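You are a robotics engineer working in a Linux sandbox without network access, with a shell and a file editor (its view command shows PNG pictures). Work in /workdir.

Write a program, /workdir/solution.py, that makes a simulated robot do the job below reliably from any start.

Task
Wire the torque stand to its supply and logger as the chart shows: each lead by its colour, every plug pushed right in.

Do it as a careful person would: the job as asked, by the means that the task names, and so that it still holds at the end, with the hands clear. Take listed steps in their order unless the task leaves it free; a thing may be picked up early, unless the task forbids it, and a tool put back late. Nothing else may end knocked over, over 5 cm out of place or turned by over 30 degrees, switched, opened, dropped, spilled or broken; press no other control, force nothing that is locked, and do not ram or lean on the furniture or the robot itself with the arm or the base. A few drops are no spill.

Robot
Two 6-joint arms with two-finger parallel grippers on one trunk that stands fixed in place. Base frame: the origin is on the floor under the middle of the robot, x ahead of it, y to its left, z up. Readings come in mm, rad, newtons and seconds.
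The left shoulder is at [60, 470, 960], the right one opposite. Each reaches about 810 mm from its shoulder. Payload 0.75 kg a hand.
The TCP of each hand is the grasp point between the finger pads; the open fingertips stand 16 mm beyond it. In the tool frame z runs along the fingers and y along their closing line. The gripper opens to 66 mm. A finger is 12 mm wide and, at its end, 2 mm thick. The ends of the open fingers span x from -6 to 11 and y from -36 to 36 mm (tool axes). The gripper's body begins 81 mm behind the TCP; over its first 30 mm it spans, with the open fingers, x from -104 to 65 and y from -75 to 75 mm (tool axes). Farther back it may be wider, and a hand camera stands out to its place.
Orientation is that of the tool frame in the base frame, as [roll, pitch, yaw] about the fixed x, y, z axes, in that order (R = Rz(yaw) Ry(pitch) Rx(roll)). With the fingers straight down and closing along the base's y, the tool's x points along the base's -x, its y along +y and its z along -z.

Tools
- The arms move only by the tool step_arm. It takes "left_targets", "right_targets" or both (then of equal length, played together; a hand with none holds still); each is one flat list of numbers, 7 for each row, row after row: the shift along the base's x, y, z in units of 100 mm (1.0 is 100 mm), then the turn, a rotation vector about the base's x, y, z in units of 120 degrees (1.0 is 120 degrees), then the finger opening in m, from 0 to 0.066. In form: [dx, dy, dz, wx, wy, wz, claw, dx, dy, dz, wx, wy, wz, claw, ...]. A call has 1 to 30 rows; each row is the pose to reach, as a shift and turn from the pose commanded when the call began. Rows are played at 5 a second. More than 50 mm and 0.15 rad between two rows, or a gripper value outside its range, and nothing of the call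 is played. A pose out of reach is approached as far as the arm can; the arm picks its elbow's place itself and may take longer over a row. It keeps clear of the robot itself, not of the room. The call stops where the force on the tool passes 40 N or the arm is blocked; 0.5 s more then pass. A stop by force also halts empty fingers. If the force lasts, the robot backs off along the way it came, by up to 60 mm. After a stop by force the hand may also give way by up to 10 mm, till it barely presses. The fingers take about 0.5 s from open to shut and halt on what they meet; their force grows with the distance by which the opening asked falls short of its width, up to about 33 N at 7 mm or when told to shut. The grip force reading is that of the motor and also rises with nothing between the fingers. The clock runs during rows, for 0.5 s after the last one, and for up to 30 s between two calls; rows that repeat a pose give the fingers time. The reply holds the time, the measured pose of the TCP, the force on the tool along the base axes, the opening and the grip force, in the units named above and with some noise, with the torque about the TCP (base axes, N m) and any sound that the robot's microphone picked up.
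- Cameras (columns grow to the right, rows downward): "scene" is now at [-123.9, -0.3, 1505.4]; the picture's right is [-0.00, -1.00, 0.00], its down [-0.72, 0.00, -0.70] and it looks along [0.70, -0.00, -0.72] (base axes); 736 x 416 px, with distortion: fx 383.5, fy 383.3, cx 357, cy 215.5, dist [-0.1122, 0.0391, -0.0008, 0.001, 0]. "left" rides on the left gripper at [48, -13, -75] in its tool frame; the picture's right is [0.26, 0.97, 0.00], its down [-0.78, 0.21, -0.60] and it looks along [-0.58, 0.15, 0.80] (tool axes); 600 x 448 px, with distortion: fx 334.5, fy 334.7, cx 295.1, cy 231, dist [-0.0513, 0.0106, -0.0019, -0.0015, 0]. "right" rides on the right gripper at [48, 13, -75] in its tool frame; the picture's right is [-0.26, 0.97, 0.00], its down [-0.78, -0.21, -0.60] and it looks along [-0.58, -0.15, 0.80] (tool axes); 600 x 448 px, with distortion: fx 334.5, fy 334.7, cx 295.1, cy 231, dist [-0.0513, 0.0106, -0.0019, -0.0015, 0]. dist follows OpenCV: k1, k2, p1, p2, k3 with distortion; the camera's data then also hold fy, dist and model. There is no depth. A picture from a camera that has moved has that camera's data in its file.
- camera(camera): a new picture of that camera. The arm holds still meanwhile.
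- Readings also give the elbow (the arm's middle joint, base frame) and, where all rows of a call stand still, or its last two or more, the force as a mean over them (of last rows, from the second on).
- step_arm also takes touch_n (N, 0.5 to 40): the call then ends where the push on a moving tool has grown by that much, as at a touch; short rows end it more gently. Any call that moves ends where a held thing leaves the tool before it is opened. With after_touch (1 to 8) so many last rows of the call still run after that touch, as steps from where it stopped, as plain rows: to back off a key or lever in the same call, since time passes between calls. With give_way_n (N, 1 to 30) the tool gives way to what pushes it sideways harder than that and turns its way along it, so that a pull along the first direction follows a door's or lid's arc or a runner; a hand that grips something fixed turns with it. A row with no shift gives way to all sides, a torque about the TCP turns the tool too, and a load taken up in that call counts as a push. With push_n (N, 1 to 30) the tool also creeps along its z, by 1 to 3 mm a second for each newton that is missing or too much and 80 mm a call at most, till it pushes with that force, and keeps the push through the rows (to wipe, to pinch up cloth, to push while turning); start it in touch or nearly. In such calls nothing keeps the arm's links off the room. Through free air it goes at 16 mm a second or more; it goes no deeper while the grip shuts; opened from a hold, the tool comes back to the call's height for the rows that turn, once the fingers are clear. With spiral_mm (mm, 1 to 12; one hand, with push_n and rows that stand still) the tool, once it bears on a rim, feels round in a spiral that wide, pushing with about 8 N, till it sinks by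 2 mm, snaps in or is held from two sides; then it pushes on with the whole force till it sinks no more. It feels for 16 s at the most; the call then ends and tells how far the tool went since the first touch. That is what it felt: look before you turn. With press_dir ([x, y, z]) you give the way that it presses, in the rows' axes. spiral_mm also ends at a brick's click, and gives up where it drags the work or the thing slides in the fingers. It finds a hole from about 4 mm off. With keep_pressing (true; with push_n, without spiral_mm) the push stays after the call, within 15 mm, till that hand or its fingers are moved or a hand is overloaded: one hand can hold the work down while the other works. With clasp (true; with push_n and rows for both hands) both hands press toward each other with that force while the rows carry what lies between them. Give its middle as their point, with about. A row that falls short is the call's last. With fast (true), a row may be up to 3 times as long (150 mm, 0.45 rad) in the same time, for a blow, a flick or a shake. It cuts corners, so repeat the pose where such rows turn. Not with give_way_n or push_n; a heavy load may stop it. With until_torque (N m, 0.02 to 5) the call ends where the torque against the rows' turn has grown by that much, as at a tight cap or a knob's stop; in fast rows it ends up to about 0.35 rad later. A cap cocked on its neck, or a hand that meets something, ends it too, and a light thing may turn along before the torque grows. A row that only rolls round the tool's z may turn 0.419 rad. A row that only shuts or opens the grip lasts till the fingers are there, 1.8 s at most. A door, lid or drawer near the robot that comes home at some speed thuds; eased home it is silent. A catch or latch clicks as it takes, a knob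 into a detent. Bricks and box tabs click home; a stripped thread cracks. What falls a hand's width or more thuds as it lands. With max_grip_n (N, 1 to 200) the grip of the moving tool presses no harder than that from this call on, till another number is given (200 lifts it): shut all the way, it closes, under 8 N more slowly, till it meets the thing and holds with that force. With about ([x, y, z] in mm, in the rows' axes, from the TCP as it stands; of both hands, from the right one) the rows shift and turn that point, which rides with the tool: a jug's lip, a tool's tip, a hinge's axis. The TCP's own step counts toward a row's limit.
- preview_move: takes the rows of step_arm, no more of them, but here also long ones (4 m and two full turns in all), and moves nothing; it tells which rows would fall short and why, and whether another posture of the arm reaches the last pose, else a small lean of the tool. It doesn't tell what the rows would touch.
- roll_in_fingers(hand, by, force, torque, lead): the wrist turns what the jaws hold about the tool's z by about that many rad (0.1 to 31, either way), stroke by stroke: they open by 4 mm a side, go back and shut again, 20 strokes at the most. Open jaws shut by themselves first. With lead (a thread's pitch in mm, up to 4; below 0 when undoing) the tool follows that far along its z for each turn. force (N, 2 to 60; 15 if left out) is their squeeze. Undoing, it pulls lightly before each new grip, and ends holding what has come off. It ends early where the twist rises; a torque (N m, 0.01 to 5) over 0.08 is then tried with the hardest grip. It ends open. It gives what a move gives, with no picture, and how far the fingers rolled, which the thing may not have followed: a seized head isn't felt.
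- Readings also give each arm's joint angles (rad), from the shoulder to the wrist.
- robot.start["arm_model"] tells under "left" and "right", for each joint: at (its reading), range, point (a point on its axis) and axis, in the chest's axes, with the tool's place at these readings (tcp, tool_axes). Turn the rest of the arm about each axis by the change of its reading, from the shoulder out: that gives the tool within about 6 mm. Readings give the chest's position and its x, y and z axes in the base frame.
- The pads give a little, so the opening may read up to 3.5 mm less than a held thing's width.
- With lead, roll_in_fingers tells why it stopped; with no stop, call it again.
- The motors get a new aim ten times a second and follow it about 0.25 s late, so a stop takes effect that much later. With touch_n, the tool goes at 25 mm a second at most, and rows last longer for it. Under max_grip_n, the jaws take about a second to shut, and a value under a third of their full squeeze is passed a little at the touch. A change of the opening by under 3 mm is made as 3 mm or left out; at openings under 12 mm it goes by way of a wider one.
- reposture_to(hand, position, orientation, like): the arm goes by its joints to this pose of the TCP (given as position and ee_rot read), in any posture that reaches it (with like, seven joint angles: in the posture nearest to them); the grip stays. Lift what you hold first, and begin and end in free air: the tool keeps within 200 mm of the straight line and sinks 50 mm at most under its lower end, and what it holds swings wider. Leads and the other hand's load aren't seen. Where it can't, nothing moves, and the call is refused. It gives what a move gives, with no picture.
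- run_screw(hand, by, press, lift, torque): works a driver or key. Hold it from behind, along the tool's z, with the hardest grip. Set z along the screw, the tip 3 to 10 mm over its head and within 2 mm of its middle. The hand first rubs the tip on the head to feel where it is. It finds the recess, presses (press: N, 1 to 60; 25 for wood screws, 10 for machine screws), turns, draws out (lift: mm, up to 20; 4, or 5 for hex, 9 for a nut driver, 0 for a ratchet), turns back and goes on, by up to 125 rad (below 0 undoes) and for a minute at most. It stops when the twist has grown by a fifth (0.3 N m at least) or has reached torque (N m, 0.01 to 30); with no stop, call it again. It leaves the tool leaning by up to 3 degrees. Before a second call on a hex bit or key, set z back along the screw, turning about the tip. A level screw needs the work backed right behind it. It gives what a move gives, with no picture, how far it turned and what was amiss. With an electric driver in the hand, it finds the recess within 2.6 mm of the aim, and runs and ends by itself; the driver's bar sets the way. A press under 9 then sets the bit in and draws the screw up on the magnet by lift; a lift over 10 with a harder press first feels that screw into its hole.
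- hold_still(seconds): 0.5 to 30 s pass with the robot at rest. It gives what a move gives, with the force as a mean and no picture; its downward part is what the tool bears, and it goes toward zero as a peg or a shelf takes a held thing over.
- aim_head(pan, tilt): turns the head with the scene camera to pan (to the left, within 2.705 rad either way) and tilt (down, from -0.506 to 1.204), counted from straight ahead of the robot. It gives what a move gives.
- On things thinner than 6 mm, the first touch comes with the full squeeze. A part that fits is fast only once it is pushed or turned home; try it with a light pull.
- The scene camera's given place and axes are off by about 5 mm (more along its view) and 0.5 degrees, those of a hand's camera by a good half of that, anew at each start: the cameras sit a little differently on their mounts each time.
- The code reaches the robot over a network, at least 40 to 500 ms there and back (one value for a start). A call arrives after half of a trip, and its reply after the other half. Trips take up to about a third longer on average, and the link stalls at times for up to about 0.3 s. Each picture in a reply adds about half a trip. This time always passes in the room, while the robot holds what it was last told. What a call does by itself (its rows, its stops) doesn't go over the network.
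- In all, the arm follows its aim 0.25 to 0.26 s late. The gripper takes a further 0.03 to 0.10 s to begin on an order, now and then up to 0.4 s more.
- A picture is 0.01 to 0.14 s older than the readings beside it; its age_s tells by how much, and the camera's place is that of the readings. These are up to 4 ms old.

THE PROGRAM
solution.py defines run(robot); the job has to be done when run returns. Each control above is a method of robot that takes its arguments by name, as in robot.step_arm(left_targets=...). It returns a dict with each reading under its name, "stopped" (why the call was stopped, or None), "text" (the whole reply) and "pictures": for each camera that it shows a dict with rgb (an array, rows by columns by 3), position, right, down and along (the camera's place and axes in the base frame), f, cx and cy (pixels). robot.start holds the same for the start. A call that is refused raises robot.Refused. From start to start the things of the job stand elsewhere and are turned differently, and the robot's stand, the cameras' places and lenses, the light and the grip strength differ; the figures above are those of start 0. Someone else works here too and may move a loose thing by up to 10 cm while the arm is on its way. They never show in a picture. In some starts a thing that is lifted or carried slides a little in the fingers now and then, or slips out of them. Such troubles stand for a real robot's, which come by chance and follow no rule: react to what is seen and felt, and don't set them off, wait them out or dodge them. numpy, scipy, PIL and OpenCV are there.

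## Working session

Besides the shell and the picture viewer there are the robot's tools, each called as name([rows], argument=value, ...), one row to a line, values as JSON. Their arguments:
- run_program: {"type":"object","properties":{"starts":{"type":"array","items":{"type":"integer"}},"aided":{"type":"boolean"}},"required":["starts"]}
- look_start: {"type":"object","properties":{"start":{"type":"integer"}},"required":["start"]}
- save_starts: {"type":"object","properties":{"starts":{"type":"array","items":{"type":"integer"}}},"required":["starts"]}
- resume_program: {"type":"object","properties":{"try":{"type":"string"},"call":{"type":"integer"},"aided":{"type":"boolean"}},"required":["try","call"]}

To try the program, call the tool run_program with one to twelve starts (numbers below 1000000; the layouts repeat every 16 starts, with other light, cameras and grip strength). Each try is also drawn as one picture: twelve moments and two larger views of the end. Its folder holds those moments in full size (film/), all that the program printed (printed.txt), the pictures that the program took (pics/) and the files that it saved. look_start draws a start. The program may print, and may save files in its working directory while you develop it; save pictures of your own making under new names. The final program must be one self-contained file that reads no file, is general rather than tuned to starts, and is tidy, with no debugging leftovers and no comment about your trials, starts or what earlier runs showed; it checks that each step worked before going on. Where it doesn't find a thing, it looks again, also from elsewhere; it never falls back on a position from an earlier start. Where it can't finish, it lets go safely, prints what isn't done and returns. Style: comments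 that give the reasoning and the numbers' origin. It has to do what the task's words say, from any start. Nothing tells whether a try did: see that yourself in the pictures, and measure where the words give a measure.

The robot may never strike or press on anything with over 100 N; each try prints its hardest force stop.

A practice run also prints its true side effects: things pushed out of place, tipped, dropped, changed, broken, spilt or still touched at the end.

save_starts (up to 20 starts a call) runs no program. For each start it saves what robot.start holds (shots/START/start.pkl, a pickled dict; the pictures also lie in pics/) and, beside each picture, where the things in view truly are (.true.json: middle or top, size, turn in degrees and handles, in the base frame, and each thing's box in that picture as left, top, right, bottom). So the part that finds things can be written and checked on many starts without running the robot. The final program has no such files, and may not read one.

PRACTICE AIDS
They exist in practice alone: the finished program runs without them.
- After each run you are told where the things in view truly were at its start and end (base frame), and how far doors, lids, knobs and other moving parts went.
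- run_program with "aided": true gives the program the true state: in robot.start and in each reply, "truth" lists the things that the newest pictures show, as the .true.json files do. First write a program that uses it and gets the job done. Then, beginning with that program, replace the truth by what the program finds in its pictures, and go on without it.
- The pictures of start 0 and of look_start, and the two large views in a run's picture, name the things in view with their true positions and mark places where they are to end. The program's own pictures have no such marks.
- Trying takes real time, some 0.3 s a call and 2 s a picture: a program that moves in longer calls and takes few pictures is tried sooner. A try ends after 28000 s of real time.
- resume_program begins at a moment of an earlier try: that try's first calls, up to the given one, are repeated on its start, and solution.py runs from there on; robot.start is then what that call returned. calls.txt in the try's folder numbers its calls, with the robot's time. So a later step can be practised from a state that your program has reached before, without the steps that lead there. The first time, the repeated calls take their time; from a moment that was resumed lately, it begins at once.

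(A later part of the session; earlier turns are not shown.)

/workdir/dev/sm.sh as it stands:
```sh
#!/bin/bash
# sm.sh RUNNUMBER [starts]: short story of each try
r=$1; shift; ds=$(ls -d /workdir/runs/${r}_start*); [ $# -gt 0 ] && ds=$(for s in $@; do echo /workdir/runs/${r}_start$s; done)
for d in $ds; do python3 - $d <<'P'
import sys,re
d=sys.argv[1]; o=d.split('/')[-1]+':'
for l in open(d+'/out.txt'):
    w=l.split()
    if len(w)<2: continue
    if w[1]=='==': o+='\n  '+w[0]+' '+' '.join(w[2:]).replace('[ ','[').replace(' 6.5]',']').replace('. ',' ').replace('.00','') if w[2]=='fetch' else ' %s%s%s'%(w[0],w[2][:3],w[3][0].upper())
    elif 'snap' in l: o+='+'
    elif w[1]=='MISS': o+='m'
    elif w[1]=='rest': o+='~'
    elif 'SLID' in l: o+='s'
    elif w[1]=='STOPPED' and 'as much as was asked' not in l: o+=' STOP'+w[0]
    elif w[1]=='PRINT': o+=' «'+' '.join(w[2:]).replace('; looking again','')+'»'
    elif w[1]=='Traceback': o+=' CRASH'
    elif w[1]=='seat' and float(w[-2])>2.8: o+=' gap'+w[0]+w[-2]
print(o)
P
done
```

```bash
cd /workdir; dev/sm.sh 021; grep -h RANGE runs/021_*/out.txt | awk '{printf "%s ",$3}'; echo; grep -nE "SUPPLY MON" runs/021_start8/out.txt | grep -E "==|seat"
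```

```text
021_start0: [63]whiRmm+ [126]blaLs~ [146]redLm+ [200]redL+ [239]bluL+ [284]blaL~ [308]yelRmm+ [366]yelR+ [409]whiR+ [452]bluL+ [497]blaL «something is in the way beside the black plug» [511]blaLmm «the black plug doesn't go into SUPPLY MON; laying it down again»~ [588]blaR+ [633]blaL+ gap[698]2.96 «all five leads are wired»
021_start1: [61]whiR+ [104]whiR «another lead lies on the white plug» [110]yelR+ [152]whiRs~ [173]whiR+ [212]yelR+ [259]blaR+ [306]redL+ [348]redLs+ [389]blaL+ [432]bluL «something is in the way beside the blue plug» [449]bluL «something is in the way beside the blue plug» [464]bluL «no blue plug where one was seen» [470]bluL «something is in the way beside the blue plug» [490]bluLss+ [533]bluL «no clear way for the left arm» [535]bluL «no clear way for the left arm»
  [537] fetch blue left [-181 240 2.] 221.98 [-137.93 166.72 2 ]
  [552] fetch blue left [-169 160 2.] 193.35 [-95.06 118.07 2 ]
  [566] fetch blue left [-171 152 2.] 201.91 [-97.06 110.07 2 ] [580]bluL «the left hand can't get at the blue plug»
  [586] fetch blue left [-147 130 2.] 243.25 [-105.07 203.94 2 ] [599]bluL «no blue plug where one was seen»
021_start12: [65]redLmm+ [126]redL+ [169]whiR+ [210]blaRsmmmmmmmmm+ [344]whiR+ [386]yelR+ [430]yelR+ [472]bluL~ [492]bluL+ [536]blaL+ [577]bluL+ «all five leads are wired»
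021_start5: [63]blaL+ [111]redLm+ [162]redL+ [203]bluLm+ [253]bluL+ [294]whiR+ [339]whiRs~ [361]blaR+ [406]whiR+ [446]yelR+ [490]yelR+ «all five leads are wired»
021_start6: [64]whiR «another lead lies on the white plug» [70]bluLs «the left arm does not reach; laying it down again»~ [92]blaL+ [132]blaL~ [154]blaR+ [204]redLmmmmmm «the red plug doesn't go into STAND MOTOR; laying it down again»~ [312]redL+ [353]redLm+ [426]bluL+ [471]bluRmm+ [533]whiR «something is in the way beside the white plug» [547]yelR «something is in the way beside the yellow plug» [561]yelRmmmmmmmm+ [681]yelR «something is in the way beside the yellow plug» [695]yelR «something is in the way beside the yellow plug» [709]whiRmmmmm+ [792]whiRmmmmmmmmmmmm «the white plug doesn't go into STAND TORQUE; laying it down again»~ [923]yelR «another lead lies on the yellow plug»
021_start8: [65]redL+ [109]redL+ [153]yelR+ [195]whiR «another lead lies on the white plug» [201]yelR+ [244]bluL+ [288]blaR+ [332]bluLm+ [385]blaL gap[427]4.63 [431]whiR+ [476]whiR+ gap[524]4.29 «all five leads are wired»
-0.24 -0.08 0.68 -0.54 1.20 0.11 -0.06 0.62 -0.06 -0.82 1.25 -0.48 0.76 -0.44 -1.57 0.33 1.87 0.39 0.29 0.37 1.68 0.10 0.42 0.48 -0.13 -0.02 -0.36 -0.50 -0.76 0.19 -0.12 0.36 0.79 0.42 0.24 1.12 0.95 0.15 -0.74 0.17 -0.21 -0.10 -1.00 2.59 0.30 -0.71 0.34 1.07 0.49 -0.10 1.26 -0.14 0.19 0.26 0.19 0.16 0.26 0.72 -0.42 -0.41 0.38 -1.07 0.35 -0.24 -0.97 -0.69 
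289:[385] == black left SUPPLY MON [-95.    0.    6.5] 72.00
319:[427] seat SUPPLY MON 4.63 0.77
390:[524] seat SUPPLY MON 4.29 0.77
```

```bash
cd /workdir; sed -n '289,320p' runs/021_start8/out.txt | cut -c1-150; sed -n '/^\[204\] ==/,/^\[262\]/p' runs/021_start6/out.txt | grep -vE "step -|landing" | cut -c1-130
```

```text
[385] == black left SUPPLY MON [-95.    0.    6.5] 72.00
[387] hover [-0.18 -4.68  0.  ] 0.81 (0.3, -0.3, -0.2, False)
[387] landing [0. 0. 0. 0. 0. 0. 0. 0. 0. 0. 0.]
[389] near [-0.22 -0.54 -0.55] 0.71 z 5.99 offset 0
[392] down [-0.82 -0.22  0.13] [-0.05 -1.9   7.81]
[395] shut 12.20
[397] load [0.14 0.13 0.1 ] [ 0.6  -0.01  1.01] 0.41  12.20
[399] load [ 0.57 -0.03  0.48] [0.3  0.1  0.46] 0.52  12.20
[402] load [-0.57  0.17 -0.56] [0.75 0.   0.43] 0.36  12.20
[402] marks [-0.04 -0.3 ] [-0.04 -0.18] [ 0.06 -0.19] [0.04 0.04]
[403] step -5 [-6.12 -5.87 -1.4 ] [-5.24  2.97  1.48]
[404] step -2.50 [-1.65 -6.84  0.95] [-5.68  3.44  1.09]
[405] step -0.50 [-0.28 -6.8   0.47] [-6.23  3.2   1.05]
[406] step 1.50 [-0.14 -6.99 -0.94] [-9.41  4.05  2.07]
[407] press 8 [-0.04 -7.06 -0.97] [-11.17   1.9    0.94] 12.20
[407] RANGE -0.24
[410] step -5 [-7.07  1.22 -6.47] [ 5.66 -4.16 -2.94]
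[411] step -2.50 [-2.04 -1.22 -1.6 ] [-0.61 -0.29 -3.29]
[412] step -0.50 [-1.29 -1.22  0.4 ] [-0.73 -0.03 -3.19]
[413] step 1.50 [ 0.16 -1.44  0.98] [-6.14  3.43  0.48]
[414] press 8 [4.01 0.2  1.94] [-5.31  1.84  0.33] 11.80
[415] press 12 [5.24 0.24 3.76] [-11.99   2.51  -0.7 ] 11.80
[416] press 15 [5.46 0.29 3.69] [-15.45   2.12   0.86] 11.80
[417] press 18 [6.65 0.91 3.58] [-19.91   3.88   3.21] 11.80
[418] press 21 [7.73 0.97 3.22] [-22.35   3.67   2.16] 11.80
[419] press 24 [9.24 1.04 2.42] [-23.56   1.35   1.95] 11.80
[420] press 27 [10.11  0.62  2.  ] [-26.05   1.29   0.58] 11.80
[421] press 30 [10.49  0.68  1.88] [-27.85   2.06   1.66] 11.80
[422] press 32 [11.83  0.55  2.15] [-29.17   2.93  -0.33] 11.80
[423] press 34 [14.67  0.68  2.32] [-29.85   2.48  -0.65] 11.80
[427] seat SUPPLY MON 4.63 0.77
[431]   white [-145. -270.] 90 LOGGER CH 3 0.52 right 0.50 0
[204] == red left STAND MOTOR [-147.   268.     6.5] -120.00
[206] hover [-0.34  2.65  0.  ] 4.85 (0.38, 0.0, 0.0, False)
[208] near [ 0.47  0.27 -0.22] 0.99 z 6.53 offset 0
[211] down [0.25 0.65 0.68] [-3.67  1.69  2.18]
[212] shut 11.90
[214] load [-0.29 -0.19 -0.4 ] [ 0.97 -0.23  1.22] 0.59  11.90
[217] load [-0.29  0.25 -0.22] [ 1.39 -0.39  0.82] 0.62  11.90
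[220] load [-0.02 -0.04  0.08] [ 1.79 -0.4  -0.11] 0.71  11.90
[220] marks [ 0.36 -0.17] [ 0.27 -0.25] [ 0.31 -0.15]
[224] step 1.50 [ 0.4  -7.04 -1.21] [-8.98  6.68  1.88]
[225] press 8 [ 0.5  -7.01 -1.  ] [-6.15  0.07  0.15] 11.90
[225] RANGE 0.30
[231] step 1.50 [-0.08  1.85 -2.38] [-4.21  3.37 -0.04]
[232] press 8 [ 0.39  2.13 -1.88] [-9.39  3.05 -1.67] 11.90
[233] press 8 [ 0.28  2.08 -2.  ] [-7.94  2.44  0.56] 11.90
[233] MISS [0. 0.] [ 2.08 -2.  ]
[239] step 1.50 [ 0.14 -0.44  0.36] [-6.96  5.13  0.94]
[240] press 8 [ 0.44 -0.36  0.27] [-8.39  2.09 -0.9 ] 11.90
[240] MISS [0. 0.] [-0.36  0.27]
[246] step 1.50 [ 0.15 -0.46 -0.6 ] [-7.    5.85  1.12]
[247] press 8 [ 0.67 -0.17 -0.46] [-10.11   2.54  -1.87] 11.90
[248] press 8 [ 0.64 -0.32 -0.32] [-12.29   4.01  -0.74] 11.90
[248] MISS [ 0.   -1.25] [-0.32 -0.32]
[254] step 1.50 [-0.28 -0.07  3.04] [-10.45   6.67   1.66]
[255] press 8 [-0.03 -0.4   2.97] [-11.58   3.19   0.34] 11.90
[255] MISS [0.25 1.75] [-0.4   2.97]
[261] step 1.50 [ 0.52 -1.14 -1.54] [-7.47  6.32  1.27]
[262] press 8 [ 1.01 -0.94 -1.55] [-9.28  2.83  0.59] 11.90
```

```bash
cd /workdir; ls; wc -l src/*; cat src/10_head* src/20_geom* src/30_arm*
```

```text
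bak
dev
pics
runs
shots
solution.py
src
start0
tmp
   64 src/10_head.py
  179 src/20_geom.py
  162 src/30_arm.py
  114 src/40_boxes.py
   90 src/45_clear.py
   97 src/50_calib.py
  301 src/70_plugs.py
   36 src/75_cords.py
   90 src/80_plan.py
  282 src/85_hand.py
  299 src/90_job.py
 1714 total
"""Wire the torque stand to its supply and logger.

The arms' readings are degrees off, and a socket is less than a millimetre wider than its pin. So the
program first calibrates both arms on the lettering of the three panels, and then steers every grasp
and every insertion by what the hand's camera sees. Lengths are in mm, angles in rad, forces in N.
"""
from collections import namedtuple
from functools import partial
from itertools import product

import cv2
import numpy as np
from scipy.optimize import least_squares
from scipy.sparse.csgraph import dijkstra
from scipy.spatial import cKDTree
from scipy.spatial.transform import Rotation

# ---------------------------------------------------------------- the things of the job

BENCH_HEIGHT = 740.0        # nominal; the calibration measures it
BENCH_FRONT = 215.0         # from its front edge to the panels
SOCKET_HEIGHT = 42.0        # above the bench

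# A box's frame stands on the bench under the middle of its panel: x into the box, y left, z up.
# `place` is how far left of the stand it is. `marks` are the centroids of its sockets and letters as
# (right, up from the sockets), surveyed from close pictures to about 0.1 mm.
Box = namedtuple("Box", "name place half_width height marks")
BOXES = (
    Box("SUPPLY", 260.0, 100.0, 113.0, np.array([
        (-60.0, 0.0), (0.0, 0.0), (60.0, 0.0), (-75.53, 20.06), (-64.89, 19.69), (-55.32, 21.39),
        (-43.21, 19.51), (-15.47, 20.07), (-4.85, 19.7), (4.73, 21.41), (16.86, 19.87), (52.01, 20.04),
        (60.61, 19.99), (68.47, 19.96), (14.24, 52.21), (26.92, 51.9), (62.07, 50.74)])),
    Box("STAND", 0.0, 113.0, 75.0, np.array([
        (-81.0, 0.0), (-27.0, 0.0), (27.0, 0.0), (81.0, 0.0), (-97.08, 20.18), (-88.1, 20.1),
        (-80.28, 21.21), (-72.78, 20.09), (-64.55, 20.39), (-43.74, 20.07), (-35.26, 20.38), (-26.77, 19.77),
        (-18.92, 20.07), (-10.88, 20.08), (7.81, 22.02), (14.96, 21.02), (22.62, 21.3), (30.99, 20.33),
        (38.66, 20.74), (45.58, 21.0), (64.41, 20.05), (72.05, 20.9), (79.93, 20.08), (88.08, 20.09),
        (96.93, 20.12)])),
    Box("LOGGER", -260.0, 100.0, 113.0, np.array([
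        (-60.0, 0.0), (0.0, 0.0), (60.0, 0.0), (-72.05, 20.08), (-60.92, 20.08), (-47.5, 19.57),
        (-12.0, 20.1), (-0.81, 20.09), (12.61, 19.92), (48.07, 20.1), (59.27, 20.1), (73.08, 20.03),
        (7.71, 50.76), (22.37, 52.33), (36.39, 52.16), (50.73, 52.15), (63.59, 52.31), (76.94, 52.79)])),
)
BOX_DEPTH = 150.0

# Each socket as its box and its number among that box's marks.
SOCKETS = {
    "SUPPLY OUT 1": (0, 0), "SUPPLY OUT 2": (0, 1), "SUPPLY MON": (0, 2),
    "STAND MOTOR": (1, 0), "STAND BRAKE": (1, 1), "STAND TORQUE": (1, 2), "STAND SPEED": (1, 3),
    "LOGGER CH 1": (2, 0), "LOGGER CH 2": (2, 1), "LOGGER CH 3": (2, 2),
}

CHART = {
    "red": ("SUPPLY OUT 1", "STAND MOTOR"),
    "blue": ("SUPPLY OUT 2", "STAND BRAKE"),
    "black": ("SUPPLY MON", "LOGGER CH 1"),
    "yellow": ("STAND SPEED", "LOGGER CH 2"),
    "white": ("STAND TORQUE", "LOGGER CH 3"),
}


class Trouble(Exception):
    """A step did not work out; the job goes on from a fresh look."""


# ---------------------------------------------------------------- geometry

X, Y, Z = np.eye(3)


def turn(vector):
    """The rotation matrix of a rotation vector."""
    return cv2.Rodrigues(np.asarray(vector, float))[0]


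def turn_vector(matrix):
    return Rotation.from_matrix(matrix).as_rotvec()


def nearest_rotation(columns):
    u, _, v = np.linalg.svd(np.array(columns, float).T)
    return u @ v


def norm(vector):
    return float(np.linalg.norm(vector))


def wrap(angle):
    return (angle + np.pi) % (2 * np.pi) - np.pi


class Pose:
    """A place and its axes. `a @ b` chains two poses, and `a(points)` takes points out of a's frame."""

    def __init__(self, p=(0, 0, 0), R=np.eye(3)):
        self.p, self.R = np.array(p, float), R

    def __matmul__(self, other):
        return Pose(self(other.p), self.R @ other.R)

    def __call__(self, points):
        return np.asarray(points, float) @ self.R.T + self.p

    def inverse(self):
        return Pose(-self.p @ self.R, self.R.T)

    def shifted(self, by):
        return Pose(self.p + by, self.R)

    @property
    def yaw(self):
        return float(np.arctan2(self.R[1, 0], self.R[0, 0]))


def nudge(six):
    """A small pose from three shifts and a rotation vector."""
    return Pose(six[:3], turn(six[3:]))


def flat_pose(x, y, z, yaw):
    return Pose((x, y, z), turn(Z * yaw))


def hand_axes(tilt, roll=0.0):
    """Fingers down and tilted forward to +x, the camera behind them; then rolled about x."""
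    return turn(X * roll) @ turn(-Y * tilt) @ np.diag([-1.0, 1.0, -1.0])


def robust_fit(residuals, start, scale):
    return least_squares(residuals, start, loss="cauchy", f_scale=scale, max_nfev=25).x


class View:
    """A picture with its lens and the pose of its camera (x right, y down, z along the view)."""

    def __init__(self, picture):
        self.rgb = np.asarray(picture["rgb"], np.float32)
        self.pose = Pose(picture["position"], nearest_rotation([picture[k] for k in ("right", "down", "along")]))
        self.focal = np.array([picture["f"], picture.get("fy", picture["f"])], float)
        self.centre = np.array([picture["cx"], picture["cy"]], float)
        self.dist = np.array(picture.get("dist", np.zeros(5)), float)

    def project(self, points, pose=None):
        pose = pose or self.pose
        local = (np.asarray(points, float) - pose.p) @ pose.R
        # Far outside the picture the lens polynomial means nothing, so points there are held at bay.
        x, y = (np.clip(local[..., i] / np.maximum(local[..., 2], 1.0), -2.0, 2.0) for i in (0, 1))
        k1, k2, p1, p2, k3 = self.dist
        r2 = x * x + y * y
        near = np.minimum(r2, 2.5)
        gain = 1 + near * (k1 + near * (k2 + near * k3))
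        return np.stack([x * gain + 2 * p1 * x * y + p2 * (r2 + 2 * x * x),
                         y * gain + 2 * p2 * x * y + p1 * (r2 + 2 * y * y)], -1) * self.focal + self.centre

    def rays(self, pixels):
        matrix = np.array([[self.focal[0], 0, self.centre[0]], [0, self.focal[1], self.centre[1]], [0, 0, 1]])
        flat = cv2.undistortPointsIter(np.asarray(pixels, float).reshape(-1, 1, 2), matrix, self.dist,
                                       None, None, (cv2.TERM_CRITERIA_COUNT, 20, 0)).reshape(-1, 2)
        return np.c_[flat, np.ones(len(flat))] @ self.pose.R.T

    def sample(self, pixels, image=None):
        """The values of the picture, or of an image like it, at places between the pixels; nan outside it."""
        image = self.rgb if image is None else image
        flat = np.float32(pixels).reshape(1, -1, 2)
        parts = [cv2.remap(image, part, None, cv2.INTER_LINEAR, borderValue=(np.nan,) * 3)
                 for part in np.array_split(flat, flat.shape[1] // 30000 + 1, axis=1)]     # OpenCV's size limit
        return np.concatenate(parts, axis=1).reshape(np.shape(pixels)[:-1] + image.shape[2:])


class Chain:
    """The six joints of one arm, from the model that the robot gives."""

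    USED = [0, 1, 3, 4, 5, 6]       # the model's third joint is a dummy

    def __init__(self, start, hand):
        model = start["arm_model"][hand]
        chest = Pose(start["chest position"], nearest_rotation(start["chest axes"]))
        self.at = np.array(model["at"])[self.USED]
        self.range = np.array(model["range"])[self.USED]
        self.points = chest(np.array(model["point"])[self.USED])
        axes = np.array(model["axis"])[self.USED] @ chest.R.T
        self.axes = axes / np.linalg.norm(axes, axis=1, keepdims=True)
        self.tool = chest @ Pose(model["tcp"], nearest_rotation(model["tool_axes"]))

    def links(self, q):
        """How each link has moved from the model's posture."""
        moved, out = Pose(), []
        for axis, point, angle in zip(self.axes, self.points, q - self.at):
            R = turn(axis * angle)
            moved = moved @ Pose(point - R @ point, R)
            out.append(moved)
        return out

    def pose(self, q):
        return self.links(q)[-1] @ self.tool

    def jacobian(self, q):
        """The tool's pose and how it shifts and turns with each joint."""
        links = self.links(q)
        tool = links[-1] @ self.tool
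        axes = np.array([link.R @ axis for link, axis in zip(links, self.axes)])
        points = np.array([link(point) for link, point in zip(links, self.points)])
        return tool, np.vstack([np.cross(axes, tool.p - points).T, axes.T])

    def solve(self, goal, q):
        """The joints nearest to q that give the pose, or None."""
        weight = np.array([1, 1, 1, 200, 200, 200.0])       # a turn counts as at the hand's length
        for _ in range(40):
            tool, J = self.jacobian(q)
            error = weight * np.r_[goal.p - tool.p, turn_vector(goal.R @ tool.R.T)]
            if norm(error) < 0.02:
                return q
            J = weight[:, None] * J
            step = np.linalg.solve(J.T @ J + 0.05 * np.eye(6), J.T @ error)
            q = q + step * min(1.0, 0.4 / np.abs(step).max())
        return None

    def posture(self, goal):
        """The joints for a pose with the elbow up and the wrist bent downward, or None.

        All work is done in this one family of postures, so no move has to cross the straight wrist.
        """
        wrist = goal.p - goal.R[:, 2] * norm(self.tool.p - self.points[4])
        reach = wrist - self.points[1]
        if norm(reach) > norm(self.points[2] - self.points[1]) + norm(self.points[4] - self.points[2]) - 8:
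            return None
        q = np.array([0, 0.4, 1.8, 0, 0.8, 0])
        ahead = self.links(q)[3](self.points[4]) - self.points[1]
        q[0] = self.axes[0, 2] * wrap(np.arctan2(reach[1], reach[0]) - np.arctan2(ahead[1], ahead[0]))
        q[5] = q[0]
        q = self.solve(goal, q)
        if q is None:
            return None
        if q[4] < 0:
            q = q * [1, 1, 1, 1, -1, 1] + [0, 0, 0, np.pi, 0, np.pi]
        return self.solve(goal, wrap(q))

    def room(self, q):
        """How far a posture is inside the joints' ranges and from a straight wrist or elbow."""
        return float(np.min(np.r_[q - self.range[:, 0] - 0.1, self.range[:, 1] - q - 0.1,
                                  q[2] - 0.45, 2.5 - abs(q[3]), q[4] - 0.12]))


# ---------------------------------------------------------------- the arms

OPEN = 0.066                # finger openings, in m as the robot takes them
SHUT = 0.0

# Friction holds a joint until its command is this far past it, either way from a middle value that
# gravity sets. These are first guesses; each arm goes on learning them from its own moves.
SLACK_MIDDLE = np.array([0.0, -0.019, -0.005, 0.0, 0.0, 0.0])
SLACK_HALF = np.array([0.0025, 0.017, 0.006, 0.008, 0.005, 0.009])
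STIFFNESS = np.array([200, 260, 380, 100, 170, 100]) * 1000.0       # N mm per rad beyond that, from pushes on a panel


class Arm:
    """One arm, steered by its joints. Its `grip` frame has the tool's axes and lies between the fingertips' ends."""

    def __init__(self, robot, hand):
        self.robot, self.hand = robot, hand
        self.side = 1 if hand == "left" else -1
        self.chain = Chain(robot.start, hand)
        self.claw = OPEN
        self.load = None            # the pose of a held plug in the grip frame
        self.sounds = ""
        self.take_in(robot.start)
        self.command = self.read_pose
        self.slack_middle, self.slack_half = SLACK_MIDDLE.copy(), SLACK_HALF.copy()
        self.given_mount = self.read_pose.inverse() @ View(robot.start["pictures"][hand]).pose
        # What the calibration finds: the joints' zero errors, the camera's place and the fingertips' place.
        self.zero = np.zeros(6)
        self.mount = self.given_mount
        self.tips = Pose((4.0, 0.0, 16.0))

    def take_in(self, reply):
        hand = self.hand
        self.reply = reply
        self.read_pose = Pose(reply[hand + "_position"], Rotation.from_euler("xyz", reply[hand + "_ee_rot"]).as_matrix())
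        # The pose is given more finely than the joint angles, so these are worked out from it.
        coarse = np.array(reply[hand + "_joint angles"])[Chain.USED]
        fine = self.chain.solve(self.read_pose, coarse)
        self.q = fine if fine is not None and np.abs(fine - coarse).max() < 0.03 else coarse
        self.width = reply[hand + "_width"]
        self.sounds += reply.get("heard", "")
        self.force = np.array(reply.get(hand + "_mean force", reply[hand + "_ft_force"]), float)

    def grip(self, q=None):
        return self.chain.pose((self.q if q is None else q) + self.zero) @ self.tips

    def joints_for(self, grip, near=None):
        """The joint readings at which the fingertips truly have this pose, or None."""
        tool = grip @ self.tips.inverse()
        q = self.chain.posture(tool) if near is None else self.chain.solve(tool, near + self.zero)
        return None if q is None or self.chain.room(q - self.zero) < 0 else q - self.zero

    def look(self):
        """A picture from the hand, with the calibrated pose of its camera."""
        view = View(self.robot.camera(camera=self.hand)["pictures"][self.hand])
        q = self.chain.solve(view.pose @ self.given_mount.inverse(), self.q)
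        view.arm, view.width, view.q = self, self.width, self.q if q is None else q
        view.pose = self.chain.pose(view.q + self.zero) @ self.mount
        return view

    def play(self, commands, rest=2, **options):
        """Send joint commands as rows of step_arm; `rest` rows more let the arm settle and average the force."""
        poses = [self.chain.pose(q) for q in commands] or [self.command]
        poses += poses[-1:] * rest
        while poses:
            # A row may be 50 mm and 0.15 rad long, and a call 30 rows.
            batch, last = [], self.command
            while poses and len(batch) < 30:
                shift, rotation = poses[0].p - last.p, turn_vector(poses[0].R @ last.R.T)
                part = min(1.0, 48 / (norm(shift) + 1e-9), 0.14 / (norm(rotation) + 1e-9))
                last = poses.pop(0) if part == 1 else Pose(last.p + part * shift, turn(part * rotation) @ last.R)
                batch.append(last)
            rows = [np.r_[(pose.p - self.command.p) / 100, turn_vector(pose.R @ self.command.R.T) / np.radians(120),
                          self.claw] for pose in batch]
            targets = [round(float(value), 7) for value in np.concatenate(rows)]
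            self.take_in(self.robot.step_arm(**{self.hand + "_targets": targets}, **options))
            if self.reply["stopped"] or "out of reach" in self.reply["text"]:
                # The robot has then put its command where the hand is.
                self.command = self.read_pose
                return False
            self.command = last
        return True

    def move(self, path, learn=1.0, **options):
        """Go through joint postures. Each command leads its joint by the slack in the way that it moves."""
        commands, before = [], self.q
        for q in path:
            way = np.clip((q - before) / 0.0007, -1, 1)
            lead = self.slack_middle + way * self.slack_half
            count = int(np.ceil(max(np.abs(q - before).max() / 0.1, 1e-6)))
            commands += [before + (q - before) * i / count + lead for i in range(1, count + 1)]
            before = q
        began = path[-2] if len(path) > 1 else self.q
        if not self.play(commands, **options):
            raise Trouble(f"the {self.hand} arm was stopped: {self.reply['stopped'] or 'out of reach'}")
        # A joint that has moved freely rests at the edge of its slack, which shows where that edge is.
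        moved = (np.abs(way) == 1) & ((self.q - began) * way > 0.002)
        surprise = np.clip(commands[-1] - self.q - lead, -0.015, 0.015) * moved * learn
        self.slack_middle += 0.25 * surprise
        self.slack_half = np.maximum(self.slack_half + 0.15 * surprise * way, 0.001)

    def line(self, goal, start=None, step=20.0):
        """The postures along a straight line to a pose of the grip."""
        q = self.q if start is None else start
        here = self.grip(q)
        rotation = turn_vector(goal.R @ here.R.T)
        count = int(np.ceil(max(norm(goal.p - here.p) / step, norm(rotation) / 0.15, 1e-6)))
        path = []
        for part in np.arange(1, count + 1) / count:
            q = self.joints_for(Pose(here.p + part * (goal.p - here.p), turn(part * rotation) @ here.R), q)
            if q is None:
                raise Trouble(f"the {self.hand} arm does not reach")
            path.append(q)
        return path

    def slide(self, goal, step=20.0, learn=1.0):
        self.move(self.line(goal, step=step), learn)

    def feel(self, goal):
        """Slide slowly, and stop at a touch; tells how far short of the goal the hand is then."""
        try:
            self.move(self.line(goal, step=3.0), 0.0, touch_n=14)
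        except Trouble:
            pass
        return norm(self.grip().p - goal.p)

    def press(self, goal, point, force):
        """Hold the grip at a pose while a point that rides with it pushes on something with a force.

        The joints are springs of unlike strength, so a command that simply lies beyond the thing also
        pushes it down. Each joint is therefore wound up by just the torque that this force needs, and by
        the slack in the way that it will move when the thing yields.
        """
        q = self.line(goal)[-1]
        tool, J = self.chain.jacobian(q + self.zero)
        torques = J.T @ np.r_[force, np.cross(point - tool.p, force)]
        way = np.clip(np.linalg.solve(J, np.r_[force / norm(force), 0, 0, 0]) / 0.0003, -1, 1)
        return self.play([q + torques / STIFFNESS + self.slack_middle + way * self.slack_half])

    def relax(self):
        """Put each command in the middle of its slack: the hand then stays put when it lets go."""
        self.play([self.q + self.slack_middle])

    def set_claw(self, opening):
        self.claw = opening
        self.play([], rest=4)

    @property
    def parking(self):
        """A posture out to the side and up, clear of the bench and of the head's view."""
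        return self.chain.posture(Pose((250, 480 * self.side, 1080), hand_axes(0.0)))

    def settle_command(self):
        """At the parking place: name a pose outright, so that the robot's command is known exactly."""
        q = self.parking
        pose = self.chain.pose(q)
        self.take_in(self.robot.reposture_to(
            hand=self.hand, position=pose.p.tolist(), orientation=Rotation.from_matrix(pose.R).as_euler("xyz").tolist(),
            like=np.insert(q, 2, 0).tolist()))
        self.command = pose
```

```bash
cd /workdir; cat src/85_hand*
```

```text
# ---------------------------------------------------------------- taking and laying down a plug

HELD_WIDTH = 11.8           # what the opening reads on a plug's body, the pads giving a little


def holds(arm):
    return arm.claw == SHUT and abs(arm.width - HELD_WIDTH) < 1.5


def covering(view, colour, plug, length):
    """The colours of the other cords that lie on the first `length` mm of a plug."""
    spots = [(x, side * (2.5 if x > -BODY_LENGTH else 1.2), 4.0 if x > -BODY_LENGTH else 1.0)
             for x in np.arange(-length, 0, 1.5) for side in (-1, 0, 1)]
    rgb, mat = np.nan_to_num(view.sample(view.project(plug(spots)))), mat_brightness(view)
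    foreign = likeness(rgb, colour, mat) < 0.3
    # Only what is far darker than the mat counts as black here, as the fingers shade the plug.
    return [other for other in CHART
            if np.sum(foreign & (likeness(rgb, other, mat / 2 if other == "black" else mat) > 0.7)) >= 6]


def landing(view, arm, colour, plug, grasp, room):
    """How far along a plug from the grip the fingers can come down without meeting a cord.

    One picture doesn't tell how high a cord is, so all of the fingers' last 32 mm of way has to look free.
    """
    own = [plug(piece) for piece in plug_pieces(colour)] + fingers_in(view)
    swept = np.array(list(product((-5, 0, 5), (-14, -11, -8, -4, 0, 4, 8, 11, 14), np.arange(-32, 0, 5))))
    offsets = np.array([0, 6, -6, 12, -12, 18, -18, 24, -24, 30, -30])
    busy = clutter(view, np.array([grasp.on(plug @ Pose(offset * X))(swept) for offset in offsets]), own)
    note('landing', busy)  #DEV
    # Coming from the pin's side shoves a cord to the rear, where it does no harm.
    order = offsets[np.argsort(busy + 0.0006 * np.abs(offsets) + 0.02 * (offsets < 0))]
    return next((offset for offset in order if can_take(arm, grasp.on(plug @ Pose(offset * X)), room)), 0)


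def sight_load(arm, colour):
    """Look how the plug sits in the fingers. Gives the picture."""
    if not holds(arm):
        raise Trouble(f"the {colour} plug is not between the fingers")
    view = arm.look()
    grip = arm.grip(view.q)
    before = grip @ arm.load
    # The outline tells distance and pitch badly, so both stay as they were unless the plug has clearly slid.
    fit = fit_plug(view, colour, before, [2.5, 1.5, 2.5, 0.03, 0.01, 0.02], held=True, keep_range=True)
    moved = norm((body_middle(fit.pose) - body_middle(before)) @ grip.R[:, ::2])
    first = fit  #DEV
    if moved > 2 or fit.share < (0.3 if colour == "black" else 0.55):
        slid = max((fit_plug(view, colour, before @ Pose((slide - GRIP_AT, 0, 0), turn(Y * pitch)) @ Pose(GRIP_AT * X),
                             [2.5, 1.5, 0.6, 0.03, 0.1, 0.02], held=True)
                    for slide, pitch in product((0, -4, 4, -8, 8), (0, 0.2, -0.2, 0.4, -0.4))), key=lambda fit: fit.share)
        note('slid?', fit.share, slid.share, (before.inverse() @ slid.pose).p, np.degrees(turn_vector(before.R.T @ slid.pose.R)))  #DEV
        if slid.share > fit.share + 0.12:
            fit = slid
    d = before.inverse() @ fit.pose; note('load', d.p, np.degrees(turn_vector(d.R)), fit.share, 'SLID' * (fit is not first), arm.width)  #DEV
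    if fit.share > 0.25:
        arm.load = grip.inverse() @ fit.pose
    return view


def hover_over(arm, grip, room):
    hover = grip @ Pose((0, 0, -HOVER))
    travel(arm, arm.joints_for(hover), room, 3, 40 if norm(hover.p - arm.grip().p) < 50 else 60)
    return arm.look()


def inspect(arm, plug, grasps, room):
    """Hover over a loose plug and correct its pose. Gives the picture and the best of the grasps."""
    arm.claw = WIDE
    for _ in range(3):
        grasp = best_grasp(arm, plug.pose, grasps, room)
        if grasp is None:
            raise Trouble(f"the {arm.hand} hand can't get at the {plug.colour} plug")
        view = hover_over(arm, grasp.on(plug.pose), room)
        found = plug_from_hand(view, plug.colour, body_middle(plug.pose), 30, room.bench)
        if found is None:
            plug.doubt += 0.3
            raise Trouble(f"no {plug.colour} plug where one was seen")
        change, plug.pose = plug.pose.inverse() @ found, found
        note('hover', change.p, np.degrees(change.yaw), tuple(grasp))  #DEV
        if norm(change.p) < 15 and abs(change.yaw) < 0.25 and can_take(arm, grasp.on(found), room):
            return view, grasp
    raise Trouble(f"the {plug.colour} plug doesn't keep its place")


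def pick(arm, colour, plug, grasp, view, room):
    """Take up the plug that the hand hovers over."""
    offset = landing(view, arm, colour, plug, grasp, room)
    arm.slide(grasp.on(plug @ Pose(offset * X)) @ Pose((0, 0, -24)))
    view = arm.look()
    fit = fit_lying(view, colour, plug, 2)
    note('near', fit.pose.p - plug.p, fit.share, 'z', body_middle(fit.pose)[2] - room.bench, 'offset', offset)  #DEV
    if fit.share < 0.15:
        raise Trouble(f"the {colour} plug has moved")
    plug = lying(fit.pose, view, room.bench)

    # Down beside the plug, and from a landing elsewhere along it, which shoves a crossing cord aside.
    opening = NARROW + 0.01 * abs(grasp.skew)
    arm.set_claw(opening)
    for spot in [plug @ Pose(offset * X), plug][:1 + bool(offset)]:
        if arm.feel(grasp.on(spot, opening * 1000).shifted(2 * Z)) > 5:
            raise Trouble(f"something is in the way beside the {colour} plug")
    arm.slide(grasp.on(plug, opening * 1000), learn=0.0)
    note('down', arm.grip().p - grasp.on(plug, opening * 1000).p, arm.force)  #DEV
    if abs(grasp.roll) > 0.2:
        # A rolled hand can go deeper once its lower finger has come in.
        arm.set_claw(0.016)
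        arm.slide(grasp.on(plug, 16), learn=0.0)
    shut_on(arm, colour, plug, grasp)
    down = arm.grip()
    arm.slide(down @ Pose((0, 0, -45)), learn=0.0)
    view = sight_load(arm, colour)
    if covering(view, colour, arm.grip(view.q) @ arm.load, 22):
        arm.feel(down)
        let_go(arm)
        raise Trouble(f"a cord came up with the {colour} plug")


def shut_on(arm, colour, plug, grasp):
    arm.set_claw(SHUT)
    note('shut', arm.width)  #DEV
    if not holds(arm):
        raise Trouble(f"the fingers missed the {colour} plug or caught a cord with it")
    arm.load = Pose(arm.grip().inverse()(plug(-GRIP_AT * X)) * [1, 0, 1], grasp.load.R) @ Pose(GRIP_AT * X)


def let_go(arm):
    """Open, and draw the fingers back along themselves."""
    arm.relax()
    arm.set_claw(WIDE)
    arm.load = None
    arm.slide(arm.grip() @ Pose((0, 0, -35)), learn=0.0)


def put_down(arm, grip, room):
    travel(arm, arm.joints_for(grip @ Pose((0, 0, -HOVER))), room, 3)
    arm.slide(grip @ Pose((0, 0, -22)))
    arm.feel(grip)
    let_go(arm)


def draw_cord(arm, colour, spot, grasp, pull, room):
    """Pinch a cord where the grip of a plug at `spot` would be, and draw it over the bench."""
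    arm.claw = WIDE
    spot = cord_from_hand(hover_over(arm, grasp.on(spot), room), colour, spot, room.bench)
    grip = grasp.on(spot, WIDE * 1000)
    if not can_take(arm, grip, room):
        raise Trouble(f"the {arm.hand} hand can't get at the {colour} cord")
    arm.slide(grip @ Pose((0, 0, -24)))
    arm.feel(grip.shifted(Z))
    arm.set_claw(SHUT)
    note('cord', arm.width)  #DEV
    # Lifted on the way, it comes over other cords and over the bench's edge. A cord that is stuck stops the hand.
    for part, lift in ((0.1, 25), (0.5, 50), (1.0, 8)):
        if arm.feel(grip.shifted(part * pull + lift * Z)) > 8:
            break
    let_go(arm)


# ---------------------------------------------------------------- plugging in


def panel_shift(view, name, room, hidden=()):
    """How far the marks round a socket lie from where the calibration has them."""
    box = SOCKETS[name][0]
    local = room.boxes[box].inverse()
    known = panel_points(BOXES[box].marks)
    known = known[np.abs(known[:, 1] - local(room.socket(name).p)[1]) < 45]
    # A mark that the plug covers in part has a false middle.
    for piece in hidden:
        known = known[~inside(view.project(room.boxes[box](known)), view.project(piece), 12)]
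    marks = dark_marks(view)
    if not len(marks) or not len(known):
        return np.zeros(3)
    eye, rays = local(view.pose.p), view.rays(marks) @ local.R.T
    seen = eye - rays * (eye[0] / np.maximum(rays[:, :1], 1e-3))
    distance, index = cKDTree(seen).query(known)
    shifts = (seen[index] - known)[distance < 3]
    note('marks', *shifts[:, 1:])  #DEV
    return room.boxes[box].R @ np.median(shifts, 0) if len(shifts) else np.zeros(3)


class Insertion:
    """A held plug and its socket. Places are the pin tip's, in the socket's frame: depth, left and up."""

    def __init__(self, arm, colour, name, roll, room):
        self.arm, self.colour, self.name, self.roll, self.room = arm, colour, name, roll, room
        self.socket, self.pin = room.socket(name), PINS[colour][0]

    def grip(self, *place):
        return pin_at(self.socket @ Pose(place), 0, self.colour, self.roll) @ self.arm.load.inverse()

    @property
    def tip(self):
        return (self.socket.inverse() @ self.arm.grip() @ self.arm.load)(self.pin * X)

    def press(self, force, aside, sideways=0.0):
        done = self.arm.press(self.grip(self.tip[0], *aside), self.socket.p, self.socket.R @ (force * X + sideways))
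        note('press', force, self.tip, self.arm.force, self.arm.width)  #DEV
        return done and holds(self.arm)

    def touch(self, aside):
        """Set the pin lightly against the panel, in short steps that teach the arm its slack. Gives the depth."""
        for depth in (-5, -2.5, -0.5, 1.5):
            self.arm.slide(self.grip(depth, *aside), learn=1.5 * (depth < -2))
            note('step', depth, self.tip, self.arm.force)  #DEV
        for _ in range(4):
            before = self.tip[0]
            if not self.press(8, aside) or self.tip[0] < before + 0.4 or self.tip[0] > 3 > norm(aside):
                break
        return self.tip[0]

    def back_off(self, depth):
        self.arm.relax()
        self.arm.slide(self.arm.grip().shifted((depth - self.tip[0]) * self.socket.R[:, 0]), learn=0.0)

    def line_up(self):
        """Look at plug and socket together, and feel the panel beside the socket."""
        arm, beside = self.arm, (-6.0 * self.arm.side, 0.0)
        arm.slide(self.grip(-22, *beside))
        arm.slide(self.grip(-11, *beside))
        view = sight_load(arm, self.colour)
        hidden = [(arm.grip(view.q) @ arm.load)(piece) for piece in plug_pieces(self.colour)[:3]]
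        self.socket = self.room.socket(self.name).shifted(panel_shift(view, self.name, self.room, hidden))
        # The camera tells the ray to the pin well, but not how far along it the pin is; the touch does.
        error = self.touch(beside) - 0.2
        note('RANGE', error)  #DEV
        ray = arm.load(self.pin * X) - (arm.tips.inverse() @ arm.mount).p
        arm.load = arm.load.shifted(-ray * error / (ray @ arm.load.R[:, 0]))

    def push_home(self, aside):
        """Push harder step by step, and no more than the socket needs. Tells whether the pin went in."""
        self.arm.sounds, sideways = "", np.zeros(3)
        for force in (12, 15, 18, 21, 24, 27, 30, 32, 34):
            home = "snap" in self.arm.sounds
            went_on = self.press(force, aside, sideways)
            off = self.tip - np.r_[0, aside]
            # A pin that is still on the rim gains nothing from more force; it would only turn in the fingers.
            if home or not went_on or norm(off[1:]) > 3.5 or (force >= 15 and off[0] < 1.4):
                break
            sideways += (0.3 * self.arm.force @ self.socket.R - off) * [0, 1, 1]
        return "snap" in self.arm.sounds or self.tip[0] > self.pin - 3

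    def run(self):
        travel(self.arm, self.arm.joints_for(self.grip(-STAND_OFF, 0, 0)), self.room, 3)
        for _ in range(2):
            sight_load(self.arm, self.colour)
            self.line_up()
            # Where the hole may be. Its height is the less sure, and a miss rules out a millimetre round it.
            places = grid(np.arange(-2, 2.1, 0.25), np.arange(-4, 4.1, 0.25))
            chance = 1 / (1 + (places[:, 0] / 0.7) ** 2 + (places[:, 1] / 1.3) ** 2) ** 2
            covered = np.linalg.norm(places[:, None] - places, axis=2) < 1.0
            for _ in range(6):
                self.back_off(-8)
                aside = places[(covered @ chance).argmax()]
                depth, tried = self.touch(aside), self.tip[1:]
                if depth > 0.7 and self.push_home(tried if depth > 1.5 else aside):
                    return
                note('MISS', aside, tried)  #DEV
                chance *= 0.05 + ramp(np.linalg.norm(places - tried, axis=1), 0.8, 1.6)
                if self.tip[0] > 3 or not holds(self.arm):
                    break
            self.back_off(-32)
        raise Trouble(f"the {self.colour} plug doesn't go into {self.name}")


def is_empty(view, name, room):
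    """Whether the hole of a socket shows."""
    return any(norm(mark - view.project(room.socket(name).p)) < 4 for mark in dark_marks(view))


def seat_gap(view, colour, name, room):
    """The gap between the panel and the body of the plug in a socket; 0 unless the picture clearly shows one."""
    home = pin_at(room.socket(name), PINS[colour][0], colour, 0.0)
    fits = [fit_plug(view, colour, home @ Pose(-gap * X, turn(X * roll)), [2, 0.5, 0.5, 0.2, 0.04, 0.04], reaches=(5, 3, 2, 1.5))
            for gap in (0, 3, 6, 9) for roll in (0.0, 0.4)]
    fit = max(fits, key=lambda fit: fit.share)
    gap = -home.inverse()(fit.pose.p)[0]
    note('seat', name, gap, fit.share)  #DEV
    # A seated plug sags a little, which makes the gap read up to 2 mm.
    return gap if gap > 2.8 and fit.share > max(0.15, fits[0].share + 0.05) else 0.0
```

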